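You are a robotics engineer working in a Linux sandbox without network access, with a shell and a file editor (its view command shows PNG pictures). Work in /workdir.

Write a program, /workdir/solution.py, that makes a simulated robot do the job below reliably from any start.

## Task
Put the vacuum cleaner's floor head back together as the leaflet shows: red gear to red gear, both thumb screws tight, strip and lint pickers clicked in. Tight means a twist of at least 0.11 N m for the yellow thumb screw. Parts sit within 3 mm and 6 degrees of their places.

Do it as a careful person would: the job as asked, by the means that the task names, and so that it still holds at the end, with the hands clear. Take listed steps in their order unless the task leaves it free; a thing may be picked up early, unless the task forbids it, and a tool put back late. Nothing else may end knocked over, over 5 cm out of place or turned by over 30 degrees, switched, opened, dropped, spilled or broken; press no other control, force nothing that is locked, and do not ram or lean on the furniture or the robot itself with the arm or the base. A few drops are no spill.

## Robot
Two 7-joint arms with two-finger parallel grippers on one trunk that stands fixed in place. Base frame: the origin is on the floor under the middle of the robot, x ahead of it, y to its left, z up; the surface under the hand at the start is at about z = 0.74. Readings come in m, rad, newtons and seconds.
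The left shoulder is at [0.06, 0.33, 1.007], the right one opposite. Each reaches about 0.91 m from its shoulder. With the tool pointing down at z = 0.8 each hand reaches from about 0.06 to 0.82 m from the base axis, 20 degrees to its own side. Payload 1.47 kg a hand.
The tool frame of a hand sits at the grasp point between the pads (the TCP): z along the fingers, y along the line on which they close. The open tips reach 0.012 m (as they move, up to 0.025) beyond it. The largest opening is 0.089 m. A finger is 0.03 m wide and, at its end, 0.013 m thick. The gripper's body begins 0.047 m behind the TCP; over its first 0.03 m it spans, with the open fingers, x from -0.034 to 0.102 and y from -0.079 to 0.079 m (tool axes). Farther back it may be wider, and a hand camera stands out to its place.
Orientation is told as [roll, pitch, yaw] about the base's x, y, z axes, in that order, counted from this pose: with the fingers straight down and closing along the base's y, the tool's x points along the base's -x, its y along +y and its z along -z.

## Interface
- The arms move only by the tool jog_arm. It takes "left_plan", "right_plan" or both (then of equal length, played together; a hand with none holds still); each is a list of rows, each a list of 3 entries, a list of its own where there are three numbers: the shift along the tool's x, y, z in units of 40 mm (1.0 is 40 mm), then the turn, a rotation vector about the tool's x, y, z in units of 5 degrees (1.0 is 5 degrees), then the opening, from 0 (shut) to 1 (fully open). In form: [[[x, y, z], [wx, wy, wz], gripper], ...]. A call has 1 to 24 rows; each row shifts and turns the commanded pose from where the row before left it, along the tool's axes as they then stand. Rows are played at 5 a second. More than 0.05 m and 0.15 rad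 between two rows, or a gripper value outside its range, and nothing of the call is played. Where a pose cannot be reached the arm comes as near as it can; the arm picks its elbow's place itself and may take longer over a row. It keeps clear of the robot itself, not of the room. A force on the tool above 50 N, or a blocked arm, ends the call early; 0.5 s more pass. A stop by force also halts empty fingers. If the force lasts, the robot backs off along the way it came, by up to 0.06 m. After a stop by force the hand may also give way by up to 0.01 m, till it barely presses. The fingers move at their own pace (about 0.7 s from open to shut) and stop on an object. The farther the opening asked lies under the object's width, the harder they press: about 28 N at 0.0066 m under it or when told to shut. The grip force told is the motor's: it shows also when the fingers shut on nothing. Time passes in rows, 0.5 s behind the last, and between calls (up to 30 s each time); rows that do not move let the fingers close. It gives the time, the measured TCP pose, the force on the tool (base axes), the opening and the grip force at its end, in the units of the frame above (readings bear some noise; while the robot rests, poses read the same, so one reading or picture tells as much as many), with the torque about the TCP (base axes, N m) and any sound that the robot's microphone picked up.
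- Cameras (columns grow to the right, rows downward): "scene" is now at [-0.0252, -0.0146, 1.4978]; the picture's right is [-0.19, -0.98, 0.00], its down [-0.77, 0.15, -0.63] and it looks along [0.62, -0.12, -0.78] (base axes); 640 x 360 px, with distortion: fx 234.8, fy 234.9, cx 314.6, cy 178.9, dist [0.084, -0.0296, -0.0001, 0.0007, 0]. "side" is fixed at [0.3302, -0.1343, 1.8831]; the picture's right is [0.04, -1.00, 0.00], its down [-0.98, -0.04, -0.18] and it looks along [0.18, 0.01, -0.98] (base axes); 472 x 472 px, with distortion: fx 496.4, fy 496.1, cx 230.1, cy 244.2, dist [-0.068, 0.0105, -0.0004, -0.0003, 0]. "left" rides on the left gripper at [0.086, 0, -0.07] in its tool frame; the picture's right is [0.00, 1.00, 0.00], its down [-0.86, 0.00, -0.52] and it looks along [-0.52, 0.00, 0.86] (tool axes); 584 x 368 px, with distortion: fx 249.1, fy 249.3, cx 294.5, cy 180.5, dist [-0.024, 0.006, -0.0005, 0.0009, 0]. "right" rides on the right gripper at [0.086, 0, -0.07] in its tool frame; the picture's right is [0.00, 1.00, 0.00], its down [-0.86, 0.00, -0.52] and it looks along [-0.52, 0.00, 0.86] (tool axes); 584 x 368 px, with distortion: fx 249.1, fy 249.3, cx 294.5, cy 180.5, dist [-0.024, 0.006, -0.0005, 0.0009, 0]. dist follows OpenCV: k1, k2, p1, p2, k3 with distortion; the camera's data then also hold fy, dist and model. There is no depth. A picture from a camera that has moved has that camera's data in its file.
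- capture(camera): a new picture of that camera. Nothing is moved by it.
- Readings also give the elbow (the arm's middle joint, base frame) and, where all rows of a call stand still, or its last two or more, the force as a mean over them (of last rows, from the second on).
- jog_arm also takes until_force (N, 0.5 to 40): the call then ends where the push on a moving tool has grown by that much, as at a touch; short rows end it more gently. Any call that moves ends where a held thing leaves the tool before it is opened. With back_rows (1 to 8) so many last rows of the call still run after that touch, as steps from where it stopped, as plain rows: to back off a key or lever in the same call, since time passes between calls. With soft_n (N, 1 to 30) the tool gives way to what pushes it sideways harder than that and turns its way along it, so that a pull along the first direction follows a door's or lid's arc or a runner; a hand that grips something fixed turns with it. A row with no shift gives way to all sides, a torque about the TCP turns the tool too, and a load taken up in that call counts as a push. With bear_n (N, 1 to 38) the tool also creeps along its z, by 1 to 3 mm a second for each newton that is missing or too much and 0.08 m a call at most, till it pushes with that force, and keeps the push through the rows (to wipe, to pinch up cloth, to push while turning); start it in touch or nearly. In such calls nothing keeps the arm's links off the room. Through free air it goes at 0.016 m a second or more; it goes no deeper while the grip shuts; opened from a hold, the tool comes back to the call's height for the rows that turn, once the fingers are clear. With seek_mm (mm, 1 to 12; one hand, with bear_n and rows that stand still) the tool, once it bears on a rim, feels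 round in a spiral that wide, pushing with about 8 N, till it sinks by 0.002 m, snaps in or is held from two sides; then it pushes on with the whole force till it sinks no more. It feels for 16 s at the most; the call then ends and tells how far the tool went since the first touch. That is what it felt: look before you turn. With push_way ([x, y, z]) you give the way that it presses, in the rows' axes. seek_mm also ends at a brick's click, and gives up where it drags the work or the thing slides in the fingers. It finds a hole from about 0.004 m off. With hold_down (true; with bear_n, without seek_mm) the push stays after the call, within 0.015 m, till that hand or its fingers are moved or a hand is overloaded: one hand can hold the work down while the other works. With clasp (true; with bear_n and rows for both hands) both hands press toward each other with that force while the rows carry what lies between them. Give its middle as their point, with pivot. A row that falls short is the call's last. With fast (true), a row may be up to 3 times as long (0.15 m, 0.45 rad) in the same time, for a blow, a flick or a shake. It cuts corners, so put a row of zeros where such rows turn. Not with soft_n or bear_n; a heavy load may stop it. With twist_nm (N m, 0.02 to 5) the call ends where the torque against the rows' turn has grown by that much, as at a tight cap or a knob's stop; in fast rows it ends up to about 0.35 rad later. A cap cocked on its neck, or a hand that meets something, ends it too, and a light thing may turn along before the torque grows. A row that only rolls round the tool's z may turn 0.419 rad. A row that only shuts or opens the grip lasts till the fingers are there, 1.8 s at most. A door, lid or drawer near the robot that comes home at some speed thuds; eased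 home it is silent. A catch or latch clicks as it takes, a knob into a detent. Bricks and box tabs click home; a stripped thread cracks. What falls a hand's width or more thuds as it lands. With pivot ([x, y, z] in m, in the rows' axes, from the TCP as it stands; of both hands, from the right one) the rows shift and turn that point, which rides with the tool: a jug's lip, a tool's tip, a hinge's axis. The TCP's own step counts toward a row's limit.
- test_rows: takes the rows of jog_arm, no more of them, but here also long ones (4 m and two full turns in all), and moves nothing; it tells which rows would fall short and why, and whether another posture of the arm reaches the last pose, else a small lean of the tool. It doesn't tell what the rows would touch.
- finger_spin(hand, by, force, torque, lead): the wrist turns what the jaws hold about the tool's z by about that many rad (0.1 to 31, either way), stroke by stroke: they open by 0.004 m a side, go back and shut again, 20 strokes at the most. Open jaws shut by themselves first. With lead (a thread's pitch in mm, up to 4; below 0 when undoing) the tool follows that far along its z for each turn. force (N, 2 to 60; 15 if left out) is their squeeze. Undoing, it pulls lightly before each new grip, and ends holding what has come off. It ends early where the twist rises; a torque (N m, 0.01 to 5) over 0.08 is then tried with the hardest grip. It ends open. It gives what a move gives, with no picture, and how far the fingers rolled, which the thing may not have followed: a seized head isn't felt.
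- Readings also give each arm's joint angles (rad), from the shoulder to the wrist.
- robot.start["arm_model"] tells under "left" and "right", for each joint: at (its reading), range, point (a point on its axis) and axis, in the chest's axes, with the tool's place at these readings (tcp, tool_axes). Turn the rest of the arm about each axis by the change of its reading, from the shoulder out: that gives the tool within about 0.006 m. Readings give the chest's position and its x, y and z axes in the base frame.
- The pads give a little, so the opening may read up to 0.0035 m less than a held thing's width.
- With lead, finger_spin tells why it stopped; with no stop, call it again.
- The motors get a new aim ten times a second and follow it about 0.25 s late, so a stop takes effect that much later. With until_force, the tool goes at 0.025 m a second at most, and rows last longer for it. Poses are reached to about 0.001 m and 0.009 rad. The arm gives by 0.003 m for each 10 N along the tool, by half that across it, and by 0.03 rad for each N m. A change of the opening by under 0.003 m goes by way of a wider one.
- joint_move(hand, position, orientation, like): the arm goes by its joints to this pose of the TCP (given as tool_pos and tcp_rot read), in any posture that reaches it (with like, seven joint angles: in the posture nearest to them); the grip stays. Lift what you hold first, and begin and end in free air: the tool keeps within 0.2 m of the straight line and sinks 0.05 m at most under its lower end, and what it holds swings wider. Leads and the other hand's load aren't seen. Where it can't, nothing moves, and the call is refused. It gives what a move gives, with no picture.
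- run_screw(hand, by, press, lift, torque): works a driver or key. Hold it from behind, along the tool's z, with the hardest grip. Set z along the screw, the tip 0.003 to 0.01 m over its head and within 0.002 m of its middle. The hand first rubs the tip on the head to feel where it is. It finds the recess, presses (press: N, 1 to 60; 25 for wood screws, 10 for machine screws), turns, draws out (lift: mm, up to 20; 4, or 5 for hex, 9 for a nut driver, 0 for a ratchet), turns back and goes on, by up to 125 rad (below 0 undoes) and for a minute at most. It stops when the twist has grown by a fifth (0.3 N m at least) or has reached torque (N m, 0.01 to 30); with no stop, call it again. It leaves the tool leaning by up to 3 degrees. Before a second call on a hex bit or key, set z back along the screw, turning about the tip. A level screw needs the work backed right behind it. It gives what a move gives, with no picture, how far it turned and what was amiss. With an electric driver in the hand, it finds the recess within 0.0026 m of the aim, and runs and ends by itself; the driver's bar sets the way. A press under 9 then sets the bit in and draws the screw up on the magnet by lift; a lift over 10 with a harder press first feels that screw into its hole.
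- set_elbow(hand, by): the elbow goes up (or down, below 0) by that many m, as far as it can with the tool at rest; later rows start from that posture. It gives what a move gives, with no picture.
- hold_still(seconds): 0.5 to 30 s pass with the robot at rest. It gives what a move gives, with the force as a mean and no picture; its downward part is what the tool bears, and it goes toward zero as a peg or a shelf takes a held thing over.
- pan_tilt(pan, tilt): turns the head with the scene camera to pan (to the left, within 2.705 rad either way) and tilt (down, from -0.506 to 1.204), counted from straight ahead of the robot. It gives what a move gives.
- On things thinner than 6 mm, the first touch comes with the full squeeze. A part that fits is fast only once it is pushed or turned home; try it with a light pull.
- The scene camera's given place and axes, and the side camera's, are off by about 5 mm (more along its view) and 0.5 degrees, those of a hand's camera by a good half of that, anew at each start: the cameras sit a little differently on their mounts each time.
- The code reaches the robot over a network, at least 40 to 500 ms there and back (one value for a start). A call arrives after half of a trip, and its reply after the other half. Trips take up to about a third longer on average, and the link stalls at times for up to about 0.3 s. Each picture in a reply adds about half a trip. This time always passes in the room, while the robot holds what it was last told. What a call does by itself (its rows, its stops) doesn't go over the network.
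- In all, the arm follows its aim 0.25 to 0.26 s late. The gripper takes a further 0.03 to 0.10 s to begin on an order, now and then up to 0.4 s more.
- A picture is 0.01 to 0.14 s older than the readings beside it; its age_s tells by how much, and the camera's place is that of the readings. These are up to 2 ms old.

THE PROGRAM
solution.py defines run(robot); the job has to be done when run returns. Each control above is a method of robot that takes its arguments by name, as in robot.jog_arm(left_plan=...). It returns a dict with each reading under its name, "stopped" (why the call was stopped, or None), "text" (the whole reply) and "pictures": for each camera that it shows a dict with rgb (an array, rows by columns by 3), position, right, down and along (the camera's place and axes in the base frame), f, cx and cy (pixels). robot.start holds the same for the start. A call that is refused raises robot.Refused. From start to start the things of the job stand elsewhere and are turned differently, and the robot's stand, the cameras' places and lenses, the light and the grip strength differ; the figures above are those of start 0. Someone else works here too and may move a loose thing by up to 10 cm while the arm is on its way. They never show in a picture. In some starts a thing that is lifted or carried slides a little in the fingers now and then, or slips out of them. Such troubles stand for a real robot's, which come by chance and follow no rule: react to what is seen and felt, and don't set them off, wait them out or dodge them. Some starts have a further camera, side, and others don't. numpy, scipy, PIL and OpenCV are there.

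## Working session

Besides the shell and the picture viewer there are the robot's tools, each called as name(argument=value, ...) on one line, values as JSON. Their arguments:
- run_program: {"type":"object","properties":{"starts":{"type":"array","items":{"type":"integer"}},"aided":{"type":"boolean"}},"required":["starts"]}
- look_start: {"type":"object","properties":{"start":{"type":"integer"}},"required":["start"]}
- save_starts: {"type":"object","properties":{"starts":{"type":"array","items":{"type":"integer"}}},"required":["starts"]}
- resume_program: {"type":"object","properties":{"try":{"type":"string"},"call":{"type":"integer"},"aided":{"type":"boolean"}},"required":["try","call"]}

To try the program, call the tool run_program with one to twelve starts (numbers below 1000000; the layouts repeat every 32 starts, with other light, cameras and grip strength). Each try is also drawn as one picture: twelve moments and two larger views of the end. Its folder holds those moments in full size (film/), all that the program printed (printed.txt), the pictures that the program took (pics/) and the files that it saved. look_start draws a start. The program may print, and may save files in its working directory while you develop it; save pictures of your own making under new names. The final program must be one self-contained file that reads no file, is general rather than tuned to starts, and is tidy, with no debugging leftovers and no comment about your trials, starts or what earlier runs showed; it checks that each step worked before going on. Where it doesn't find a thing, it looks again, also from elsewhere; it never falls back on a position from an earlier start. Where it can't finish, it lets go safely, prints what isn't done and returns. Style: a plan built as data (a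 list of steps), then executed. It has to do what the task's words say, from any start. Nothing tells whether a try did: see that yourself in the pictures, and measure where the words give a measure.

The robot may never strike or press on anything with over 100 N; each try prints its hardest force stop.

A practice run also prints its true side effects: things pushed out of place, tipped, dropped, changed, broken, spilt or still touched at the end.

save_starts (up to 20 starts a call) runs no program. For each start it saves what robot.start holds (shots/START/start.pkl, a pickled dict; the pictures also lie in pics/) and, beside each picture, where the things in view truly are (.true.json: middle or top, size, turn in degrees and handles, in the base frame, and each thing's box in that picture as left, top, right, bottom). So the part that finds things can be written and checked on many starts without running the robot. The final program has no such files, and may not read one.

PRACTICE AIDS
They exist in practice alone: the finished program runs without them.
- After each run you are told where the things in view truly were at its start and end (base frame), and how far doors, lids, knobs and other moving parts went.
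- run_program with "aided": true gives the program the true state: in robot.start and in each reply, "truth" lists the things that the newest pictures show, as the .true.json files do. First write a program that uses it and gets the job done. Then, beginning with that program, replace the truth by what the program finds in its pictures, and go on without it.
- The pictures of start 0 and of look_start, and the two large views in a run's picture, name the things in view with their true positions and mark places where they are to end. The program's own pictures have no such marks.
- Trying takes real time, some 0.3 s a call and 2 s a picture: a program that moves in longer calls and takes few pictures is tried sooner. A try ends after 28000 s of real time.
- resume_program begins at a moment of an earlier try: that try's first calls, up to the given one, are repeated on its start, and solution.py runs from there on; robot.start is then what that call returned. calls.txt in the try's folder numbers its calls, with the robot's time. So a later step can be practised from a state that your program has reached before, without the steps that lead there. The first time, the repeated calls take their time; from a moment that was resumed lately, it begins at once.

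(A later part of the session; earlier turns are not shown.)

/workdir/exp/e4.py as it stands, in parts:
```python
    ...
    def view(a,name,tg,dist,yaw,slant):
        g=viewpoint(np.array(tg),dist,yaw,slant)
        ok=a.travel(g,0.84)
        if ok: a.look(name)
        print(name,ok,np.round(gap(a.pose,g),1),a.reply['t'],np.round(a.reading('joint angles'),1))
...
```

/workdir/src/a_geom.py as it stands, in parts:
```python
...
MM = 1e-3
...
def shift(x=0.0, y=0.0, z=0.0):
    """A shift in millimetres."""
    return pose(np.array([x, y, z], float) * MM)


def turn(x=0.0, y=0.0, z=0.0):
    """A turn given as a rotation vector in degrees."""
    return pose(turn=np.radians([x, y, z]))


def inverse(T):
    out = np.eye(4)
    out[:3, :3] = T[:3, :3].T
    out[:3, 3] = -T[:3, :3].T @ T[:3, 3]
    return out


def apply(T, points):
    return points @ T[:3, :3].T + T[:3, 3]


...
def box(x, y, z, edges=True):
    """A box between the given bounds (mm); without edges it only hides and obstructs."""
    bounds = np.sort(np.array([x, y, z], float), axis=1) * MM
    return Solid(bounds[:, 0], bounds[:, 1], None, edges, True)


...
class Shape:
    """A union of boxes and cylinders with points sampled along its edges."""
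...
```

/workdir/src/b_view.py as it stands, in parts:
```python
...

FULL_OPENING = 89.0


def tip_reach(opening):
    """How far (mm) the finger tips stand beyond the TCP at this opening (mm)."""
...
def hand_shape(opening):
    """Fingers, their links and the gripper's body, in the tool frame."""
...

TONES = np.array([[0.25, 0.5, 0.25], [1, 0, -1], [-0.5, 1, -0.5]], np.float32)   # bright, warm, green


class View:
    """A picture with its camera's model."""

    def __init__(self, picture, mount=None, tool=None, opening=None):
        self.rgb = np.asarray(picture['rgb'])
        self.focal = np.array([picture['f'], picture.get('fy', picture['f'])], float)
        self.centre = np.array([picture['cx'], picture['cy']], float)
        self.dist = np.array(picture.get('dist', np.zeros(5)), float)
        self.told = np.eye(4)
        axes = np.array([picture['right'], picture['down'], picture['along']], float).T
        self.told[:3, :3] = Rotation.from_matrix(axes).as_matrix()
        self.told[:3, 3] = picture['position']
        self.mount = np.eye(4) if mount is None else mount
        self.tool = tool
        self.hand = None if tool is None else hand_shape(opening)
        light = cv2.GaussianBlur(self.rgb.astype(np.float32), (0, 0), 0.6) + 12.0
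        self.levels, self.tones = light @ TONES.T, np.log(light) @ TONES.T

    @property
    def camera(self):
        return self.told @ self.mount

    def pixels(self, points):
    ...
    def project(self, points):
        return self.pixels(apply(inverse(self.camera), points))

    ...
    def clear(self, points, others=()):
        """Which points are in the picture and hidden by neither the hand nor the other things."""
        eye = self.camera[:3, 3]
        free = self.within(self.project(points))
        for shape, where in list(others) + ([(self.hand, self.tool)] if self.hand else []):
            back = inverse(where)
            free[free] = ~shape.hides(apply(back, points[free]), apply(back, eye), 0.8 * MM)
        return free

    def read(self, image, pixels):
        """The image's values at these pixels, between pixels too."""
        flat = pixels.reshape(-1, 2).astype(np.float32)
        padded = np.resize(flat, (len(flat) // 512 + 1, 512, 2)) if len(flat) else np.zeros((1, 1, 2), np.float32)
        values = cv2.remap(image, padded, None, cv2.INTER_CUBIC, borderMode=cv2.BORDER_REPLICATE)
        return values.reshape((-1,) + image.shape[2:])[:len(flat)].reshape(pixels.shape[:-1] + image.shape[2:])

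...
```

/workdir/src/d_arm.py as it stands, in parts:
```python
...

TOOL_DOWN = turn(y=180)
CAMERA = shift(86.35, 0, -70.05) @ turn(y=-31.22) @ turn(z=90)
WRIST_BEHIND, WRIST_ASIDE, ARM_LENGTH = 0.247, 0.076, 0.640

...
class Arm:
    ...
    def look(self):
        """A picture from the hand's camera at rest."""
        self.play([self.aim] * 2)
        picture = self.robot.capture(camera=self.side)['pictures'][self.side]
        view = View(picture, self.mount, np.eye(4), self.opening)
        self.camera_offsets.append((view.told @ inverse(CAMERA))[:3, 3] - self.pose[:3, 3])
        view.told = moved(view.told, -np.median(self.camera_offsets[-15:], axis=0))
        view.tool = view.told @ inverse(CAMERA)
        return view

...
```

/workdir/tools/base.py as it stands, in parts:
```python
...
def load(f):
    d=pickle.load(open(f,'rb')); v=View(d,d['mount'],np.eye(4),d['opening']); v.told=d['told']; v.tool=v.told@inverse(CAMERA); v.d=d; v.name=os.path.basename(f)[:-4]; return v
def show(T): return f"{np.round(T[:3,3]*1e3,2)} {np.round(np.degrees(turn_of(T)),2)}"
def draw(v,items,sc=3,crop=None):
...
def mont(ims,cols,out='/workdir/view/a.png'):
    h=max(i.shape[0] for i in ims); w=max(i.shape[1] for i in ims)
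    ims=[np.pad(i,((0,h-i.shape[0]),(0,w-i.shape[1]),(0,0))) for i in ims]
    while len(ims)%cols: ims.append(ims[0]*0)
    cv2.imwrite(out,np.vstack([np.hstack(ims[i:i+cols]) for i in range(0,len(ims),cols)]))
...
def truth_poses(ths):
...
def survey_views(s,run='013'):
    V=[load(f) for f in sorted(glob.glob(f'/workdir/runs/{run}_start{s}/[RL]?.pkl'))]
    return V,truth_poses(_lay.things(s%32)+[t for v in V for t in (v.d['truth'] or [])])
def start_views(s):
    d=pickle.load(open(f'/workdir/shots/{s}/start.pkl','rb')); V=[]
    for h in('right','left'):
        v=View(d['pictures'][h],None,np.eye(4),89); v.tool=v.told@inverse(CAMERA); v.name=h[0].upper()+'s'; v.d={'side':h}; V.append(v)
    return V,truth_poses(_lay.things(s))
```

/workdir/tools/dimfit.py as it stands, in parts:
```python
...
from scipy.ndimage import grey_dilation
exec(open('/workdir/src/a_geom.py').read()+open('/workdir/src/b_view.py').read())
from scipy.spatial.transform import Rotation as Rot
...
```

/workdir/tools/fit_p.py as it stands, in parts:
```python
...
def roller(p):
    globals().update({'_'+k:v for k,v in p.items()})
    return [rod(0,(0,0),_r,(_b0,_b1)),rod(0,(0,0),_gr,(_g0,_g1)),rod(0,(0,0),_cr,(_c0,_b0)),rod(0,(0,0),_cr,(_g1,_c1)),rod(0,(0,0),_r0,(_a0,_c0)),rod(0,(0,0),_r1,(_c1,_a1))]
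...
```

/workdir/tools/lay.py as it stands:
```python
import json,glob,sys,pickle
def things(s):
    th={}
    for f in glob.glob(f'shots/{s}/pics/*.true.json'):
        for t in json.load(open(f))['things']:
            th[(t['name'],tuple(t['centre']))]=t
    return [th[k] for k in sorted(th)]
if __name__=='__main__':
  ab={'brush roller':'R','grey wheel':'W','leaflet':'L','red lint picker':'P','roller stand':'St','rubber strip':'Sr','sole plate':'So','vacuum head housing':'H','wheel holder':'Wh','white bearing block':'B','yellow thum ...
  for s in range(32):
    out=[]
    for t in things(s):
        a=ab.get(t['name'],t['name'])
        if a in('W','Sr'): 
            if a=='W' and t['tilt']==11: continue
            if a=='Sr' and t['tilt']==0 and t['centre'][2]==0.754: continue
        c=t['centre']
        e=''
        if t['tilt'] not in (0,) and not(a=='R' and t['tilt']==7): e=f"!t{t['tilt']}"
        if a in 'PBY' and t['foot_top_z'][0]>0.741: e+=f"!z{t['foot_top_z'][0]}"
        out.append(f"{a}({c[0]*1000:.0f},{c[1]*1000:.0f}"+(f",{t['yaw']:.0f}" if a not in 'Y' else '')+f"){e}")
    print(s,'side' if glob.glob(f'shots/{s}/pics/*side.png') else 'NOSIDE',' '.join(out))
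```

View /workdir/view/c.png

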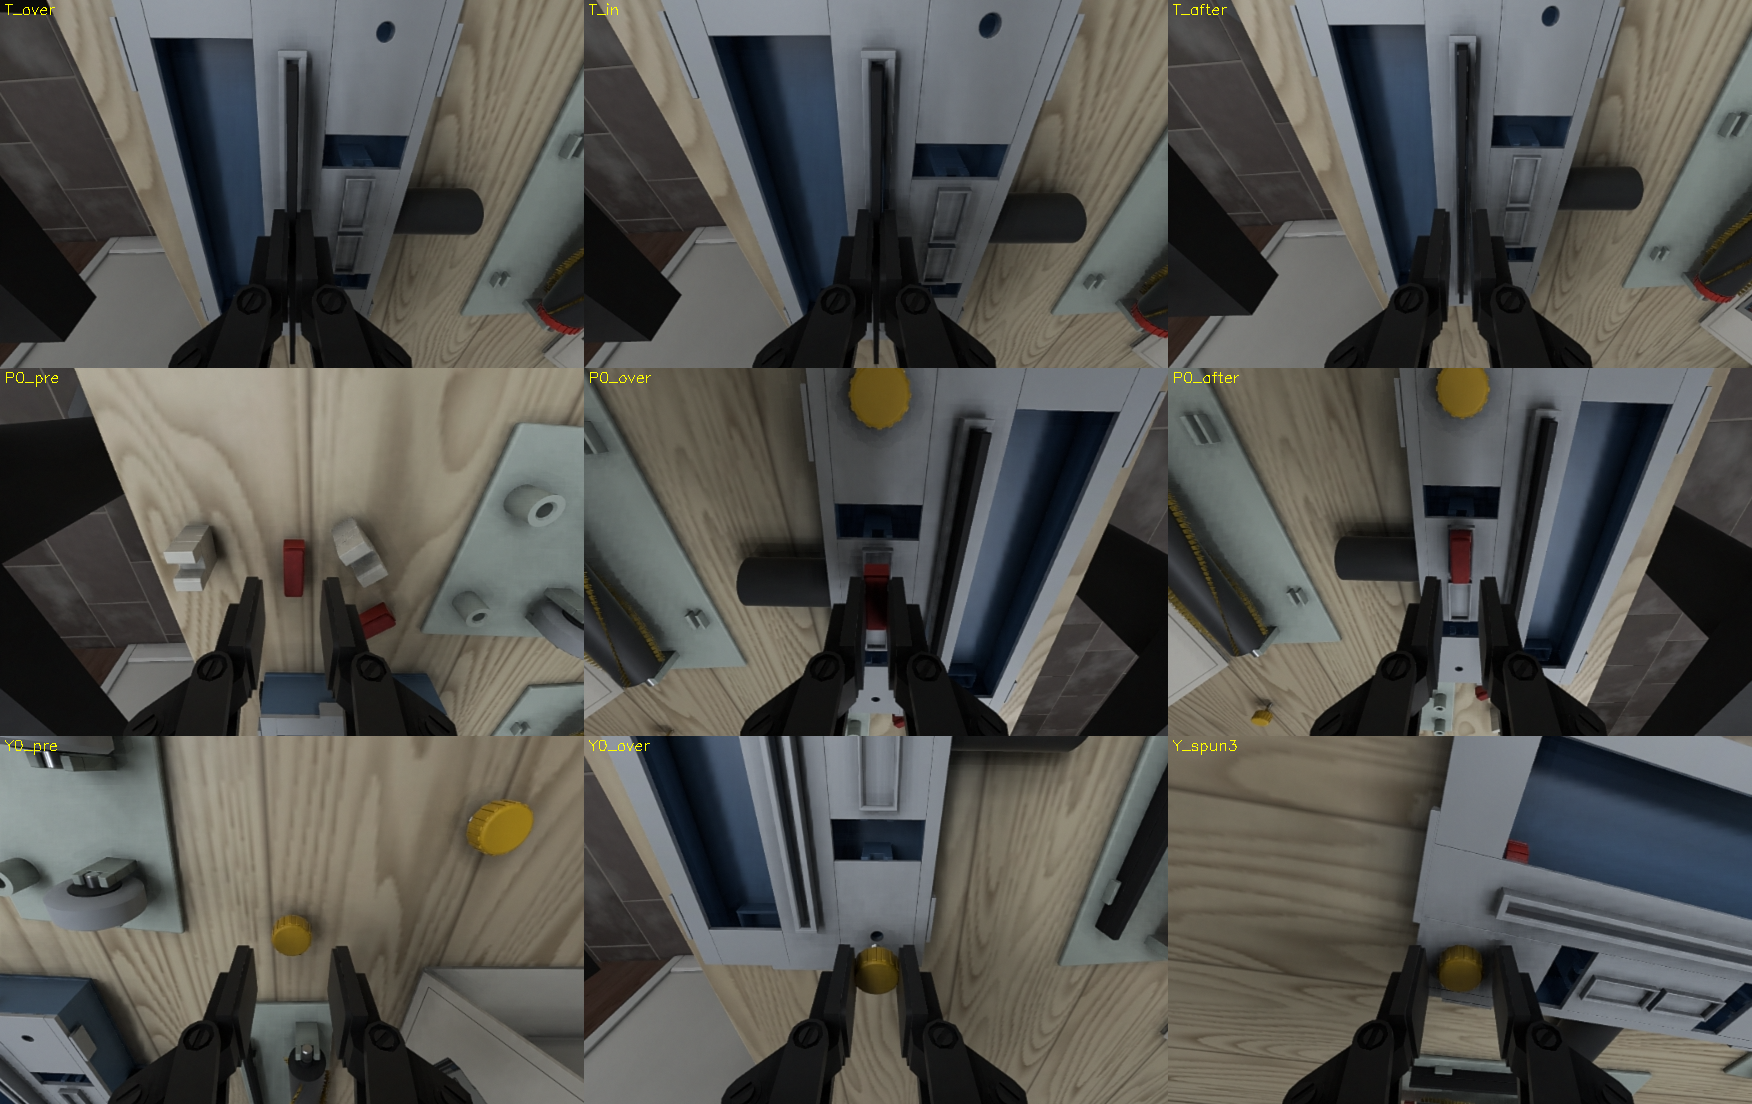

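```bash
cd /workdir
python3 - <<'E'
import re
s=open('/workdir/src/b_view.py').read()
s=s.replace('''TONES = np.array([[0.25, 0.5, 0.25], [1, 0, -1], [-0.5, 1, -0.5]], np.float32)   # bright, warm, green
''','''TONES = np.array([[0.25, 0.5, 0.25], [1, 0, -1], [-0.5, 1, -0.5]], np.float32)   # bright, warm, green
COLOURS = {   # bounds of the three tones, as logarithms of their ratios to the table's wood
    'wood': ((-9, 9), (-0.12, 0.2), (-0.04, 0.04)),
    'blue': ((-9, 9), (-9, -0.44), (-0.15, 0.1)),
    'grey': ((-0.65, 9), (-0.42, -0.18), (-0.09, -0.016)),
    'mint': ((-0.65, 9), (-0.42, -0.15), (-0.016, 0.06)),
    'white': ((-0.5, 9), (-0.26, -0.09), (-0.06, 0.0)),
    'dark': ((-9, -0.5), (-0.5, -0.05), (-0.12, 0.08)),
    'red': ((-9, 9), (0.1, 9), (-9, -0.15)),
    'yellow': ((-9, 9), (0.45, 9), (0.12, 9))}
COLOUR_BLUR = np.array([0.2, 0.06, 0.015], np.float32)
''')
s=s.replace('''class View:
    """A picture with its camera's model."""

    def __init__(self, picture, mount=None, tool=None, opening=None):
''','''class Lens:
    """What is learnt about one camera: how it sits on its mount and how it renders the wood."""

    def __init__(self):
        self.mount = np.eye(4)
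        self.wood = np.zeros(3, np.float32)

    def learn_wood(self, views, table):
        grid = np.mgrid[0.4:0.8:0.01, -0.6:0.4:0.01, table:table + 1].reshape(3, -1).T
        tones = np.vstack([view.read(view.tones, view.project(grid[view.clear(grid)])) for view in views])
        self.wood = np.percentile(tones, 70, axis=0)
        for _ in range(5):
            self.wood = np.median(tones[np.abs(tones - self.wood)[:, 1] < 0.12], axis=0)


class View:
    """A picture from a hand's camera, with the camera's model."""

    def __init__(self, picture, lens, opening):
''')
s=s.replace('''        self.mount = np.eye(4) if mount is None else mount
        self.tool = tool
        self.hand = None if tool is None else hand_shape(opening)
        light = cv2.GaussianBlur(self.rgb.astype(np.float32), (0, 0), 0.6) + 12.0
        self.levels, self.tones = light @ TONES.T, np.log(light) @ TONES.T

    @property
    def camera(self):
        return self.told @ self.mount
''','''        self.lens, self.hand = lens, hand_shape(opening)
        light = cv2.GaussianBlur(self.rgb.astype(np.float32), (0, 0), 0.6) + 12.0
        self.levels, self.tones = light @ TONES.T, np.log(light) @ TONES.T
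        self.tones[..., 0] -= np.percentile(self.tones[::4, ::4, 0], 75)
        self.shares = {}

    @property
    def camera(self):
        return self.told @ self.lens.mount

    @property
    def tool(self):
        return self.told @ inverse(CAMERA)

    def share(self, colour):
        """An image that is 1 where the picture has this colour and 0 where it has not."""
        if colour not in self.shares:
            low, high = np.array(COLOURS[colour], np.float32).T + self.lens.wood
            within = np.minimum(self.tones - low, high - self.tones) / COLOUR_BLUR
            self.shares[colour] = np.clip(within.min(axis=2) + 0.5, 0, 1).astype(np.float32)
        return self.shares[colour]
''')
s=s.replace("for shape, where in list(others) + ([(self.hand, self.tool)] if self.hand else []):","for shape, where in [(self.hand, self.tool), *others]:")
s=s.replace("FULL_OPENING = 89.0\n","FULL_OPENING = 89.0\nTOOL_DOWN = turn(y=180)\nCAMERA = shift(86.35, 0, -70.05) @ turn(y=-31.22) @ turn(z=90)\n")
open('/workdir/src/b_view.py','w').write(s)
s=open('/workdir/src/d_arm.py').read()
s=s.replace("TOOL_DOWN = turn(y=180)\nCAMERA = shift(86.35, 0, -70.05) @ turn(y=-31.22) @ turn(z=90)\n","")
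s=s.replace("self.mount = np.eye(4)","self.lens = Lens()").replace("View(picture, self.mount, np.eye(4), self.opening)","View(picture, self.lens, self.opening)").replace("        view.tool = view.told @ inverse(CAMERA)\n","")
open('/workdir/src/d_arm.py','w').write(s)
s=open('/workdir/tools/base.py').read()
s=s.replace("d=pickle.load(open(f,'rb')); v=View(d,d['mount'],np.eye(4),d['opening']); v.told=d['told']; v.tool=v.told@inverse(CAMERA);","d=pickle.load(open(f,'rb')); l=Lens(); l.mount=d['mount']; l.wood=d.get('wood',np.array([-.05,.33,.05])); v=View(d,l,d['opening']); v.told=d['told'];")
s=s.replace("v=View(d['pictures'][h],None,np.eye(4),89); v.tool=v.told@inverse(CAMERA);","v=View(d['pictures'][h],Lens(),89); v.lens.learn_wood([v],.74);")
s=s.replace("    return V,truth_poses(_lay.things(s%32)","    for h in 'RL':\n        W=[v for v in V if v.name[0]==h]; l=Lens()\n        for v in W: v.lens=l\n        l.learn_wood(W,.74)\n    return V,truth_poses(_lay.things(s%32)")
open('/workdir/tools/base.py','w').write(s)
E
cat > tools/t.py <<'E'
exec(open('/workdir/tools/base.py').read())
C={'wood':(60,90,120),'blue':(255,0,0),'grey':(160,160,160),'mint':(0,200,0),'white':(255,255,0),'dark':(120,0,120),'red':(0,0,255),'yellow':(0,255,255)}
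ims=[]
for s,names in [(3,'L1 R0 R1'),(5,'L1 R0 R2'),(8,'L0 L1 R1'),(10,'L1 R0 R1')]:
    V,T=survey_views(s); print([v.lens.wood.round(2) for v in V[::3]])
    for v in V:
        if v.name in names:
            im=sum(v.share(c)[...,None]*np.array(C[c]) for c in C); ims.append(np.clip(im,0,255).astype(np.uint8))
mont(ims,3)
E
python3 tools/t.py
```

```text
[array([-0.08,  0.28,  0.06], dtype=float32), array([-0.03,  0.33,  0.05], dtype=float32)]
[array([-0.04,  0.25,  0.04], dtype=float32), array([0.01, 0.21, 0.06], dtype=float32)]
[array([-0.03,  0.26,  0.06], dtype=float32), array([0.01, 0.31, 0.05], dtype=float32)]
[array([-0.08,  0.38,  0.07], dtype=float32), array([-0.03,  0.46,  0.07], dtype=float32)]
```

View /workdir/view/a.png

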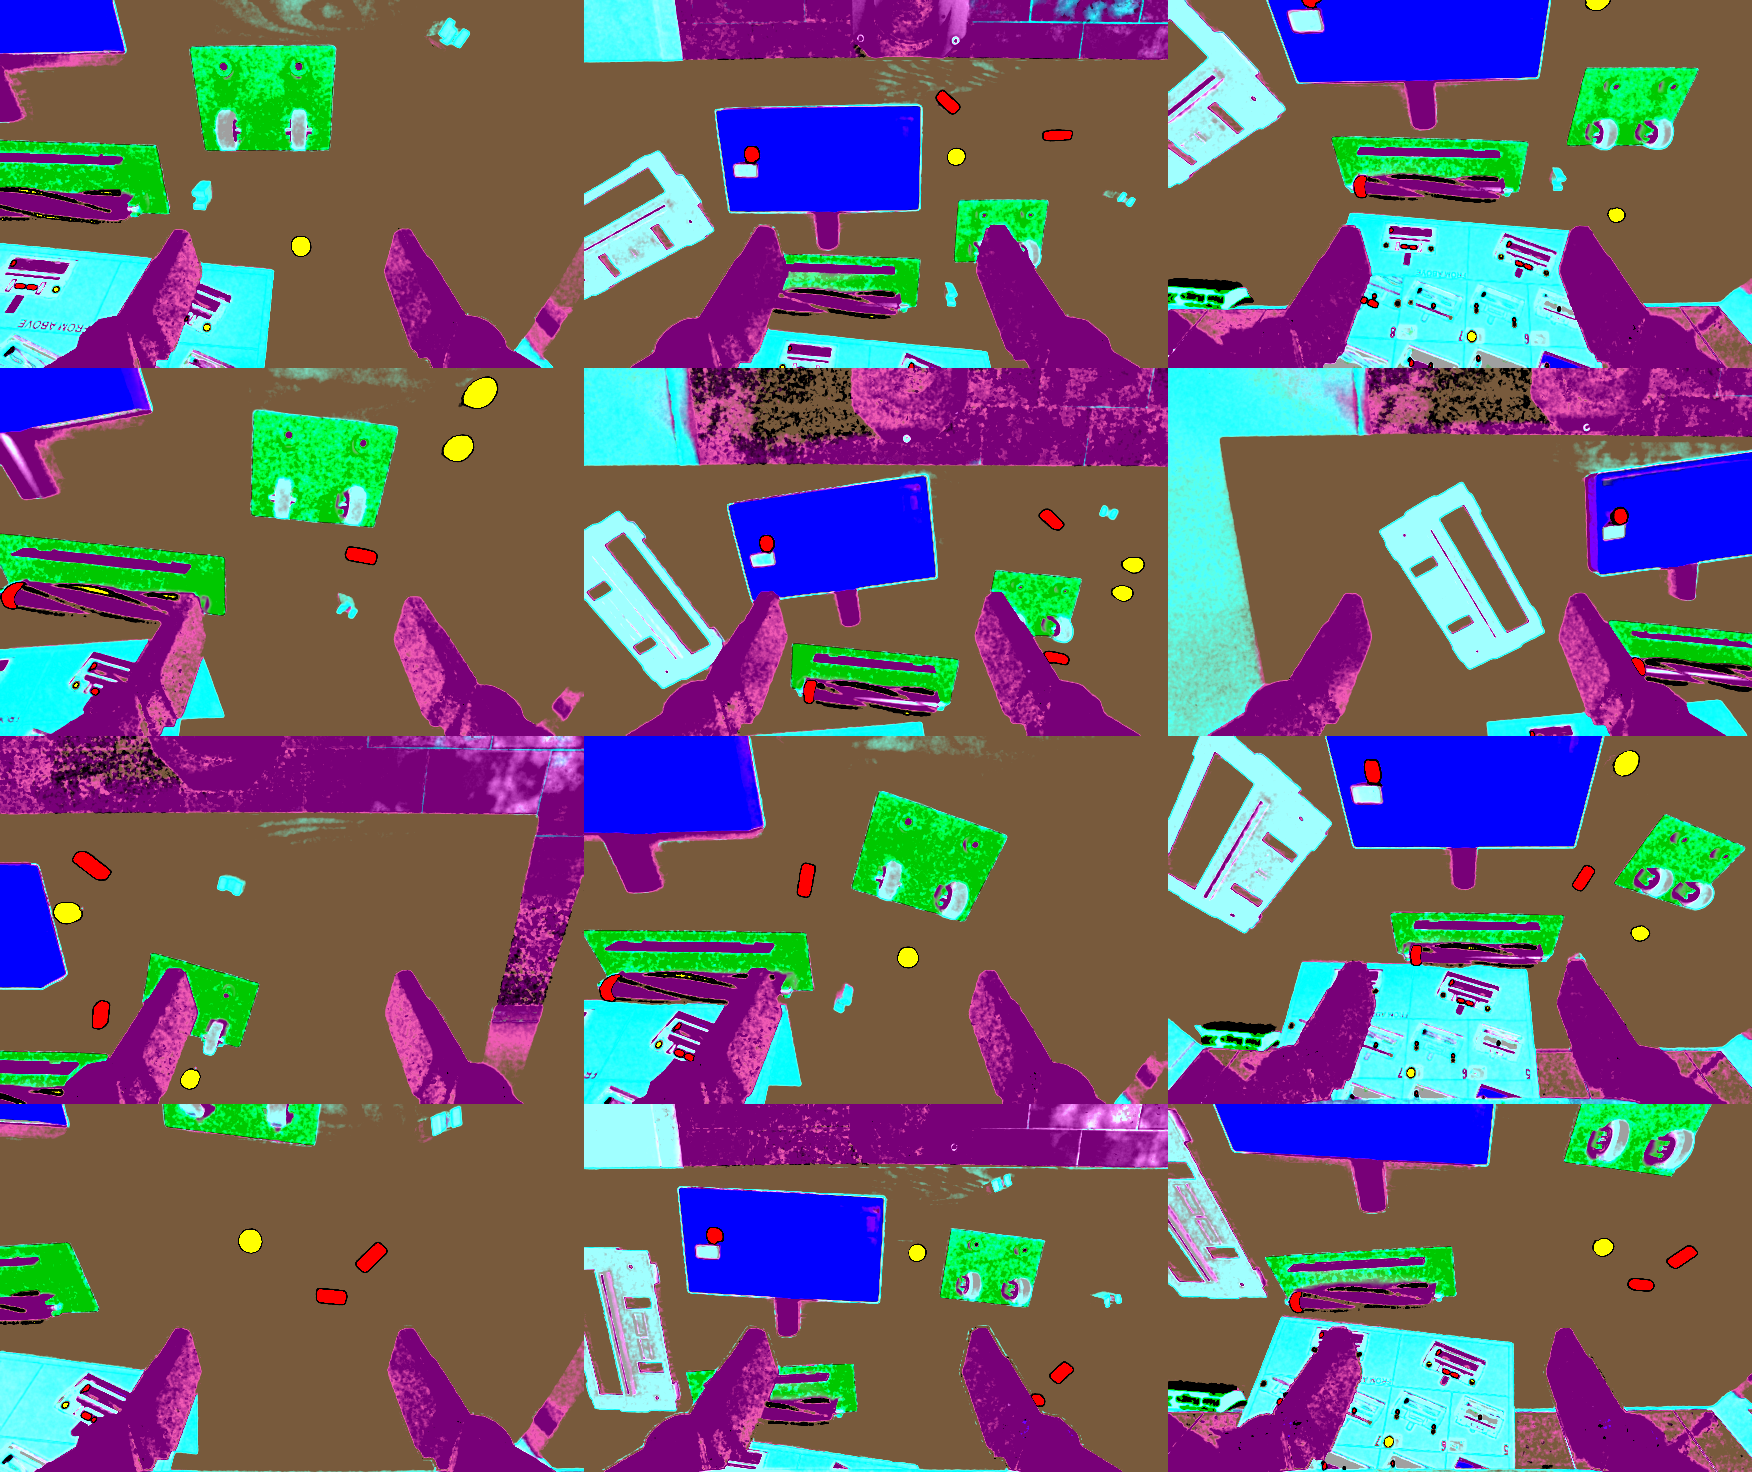

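```bash
cd /workdir && cat > tools/t.py <<'E'
exec(open('/workdir/tools/base.py').read())
ims=[]
for s,n in [(3,'R1'),(5,'L1'),(8,'L1'),(1,'R1')]:
    V,T=survey_views(s); v=[v for v in V if v.name==n][0]
    it=[(Shape([box((-210,210),(0,297),(-.5,0))],6),T['leaflet'][0]@turn(x=a)) for a in(63,)]
    im=draw(v,it,1.5)
    for a,c in((70,(255,0,255)),(75,(0,0,255))):
        for sx in(-210,210):
            for p in v.project(apply(T['leaflet'][0]@turn(x=a),np.array([(sx,y,0) for y in range(0,280,8)])*MM)): cv2.circle(im,tuple((p*1.5).astype(int)),1,c,-1)
    ims.append(im)
print([t for t in _lay.things(0) if t['name']=='leaflet'])
mont(ims,2)
E
python3 tools/t.py
```

```text
[{'name': 'leaflet', 'centre': [0.961, -0.184, 0.873], 'size': [0.42, 0.193, 0.265], 'yaw': -90.0, 'tilt': 0, 'foot_top_z': [0.74, 1.005], 'box': [22, 290, 242, 369]}]
```

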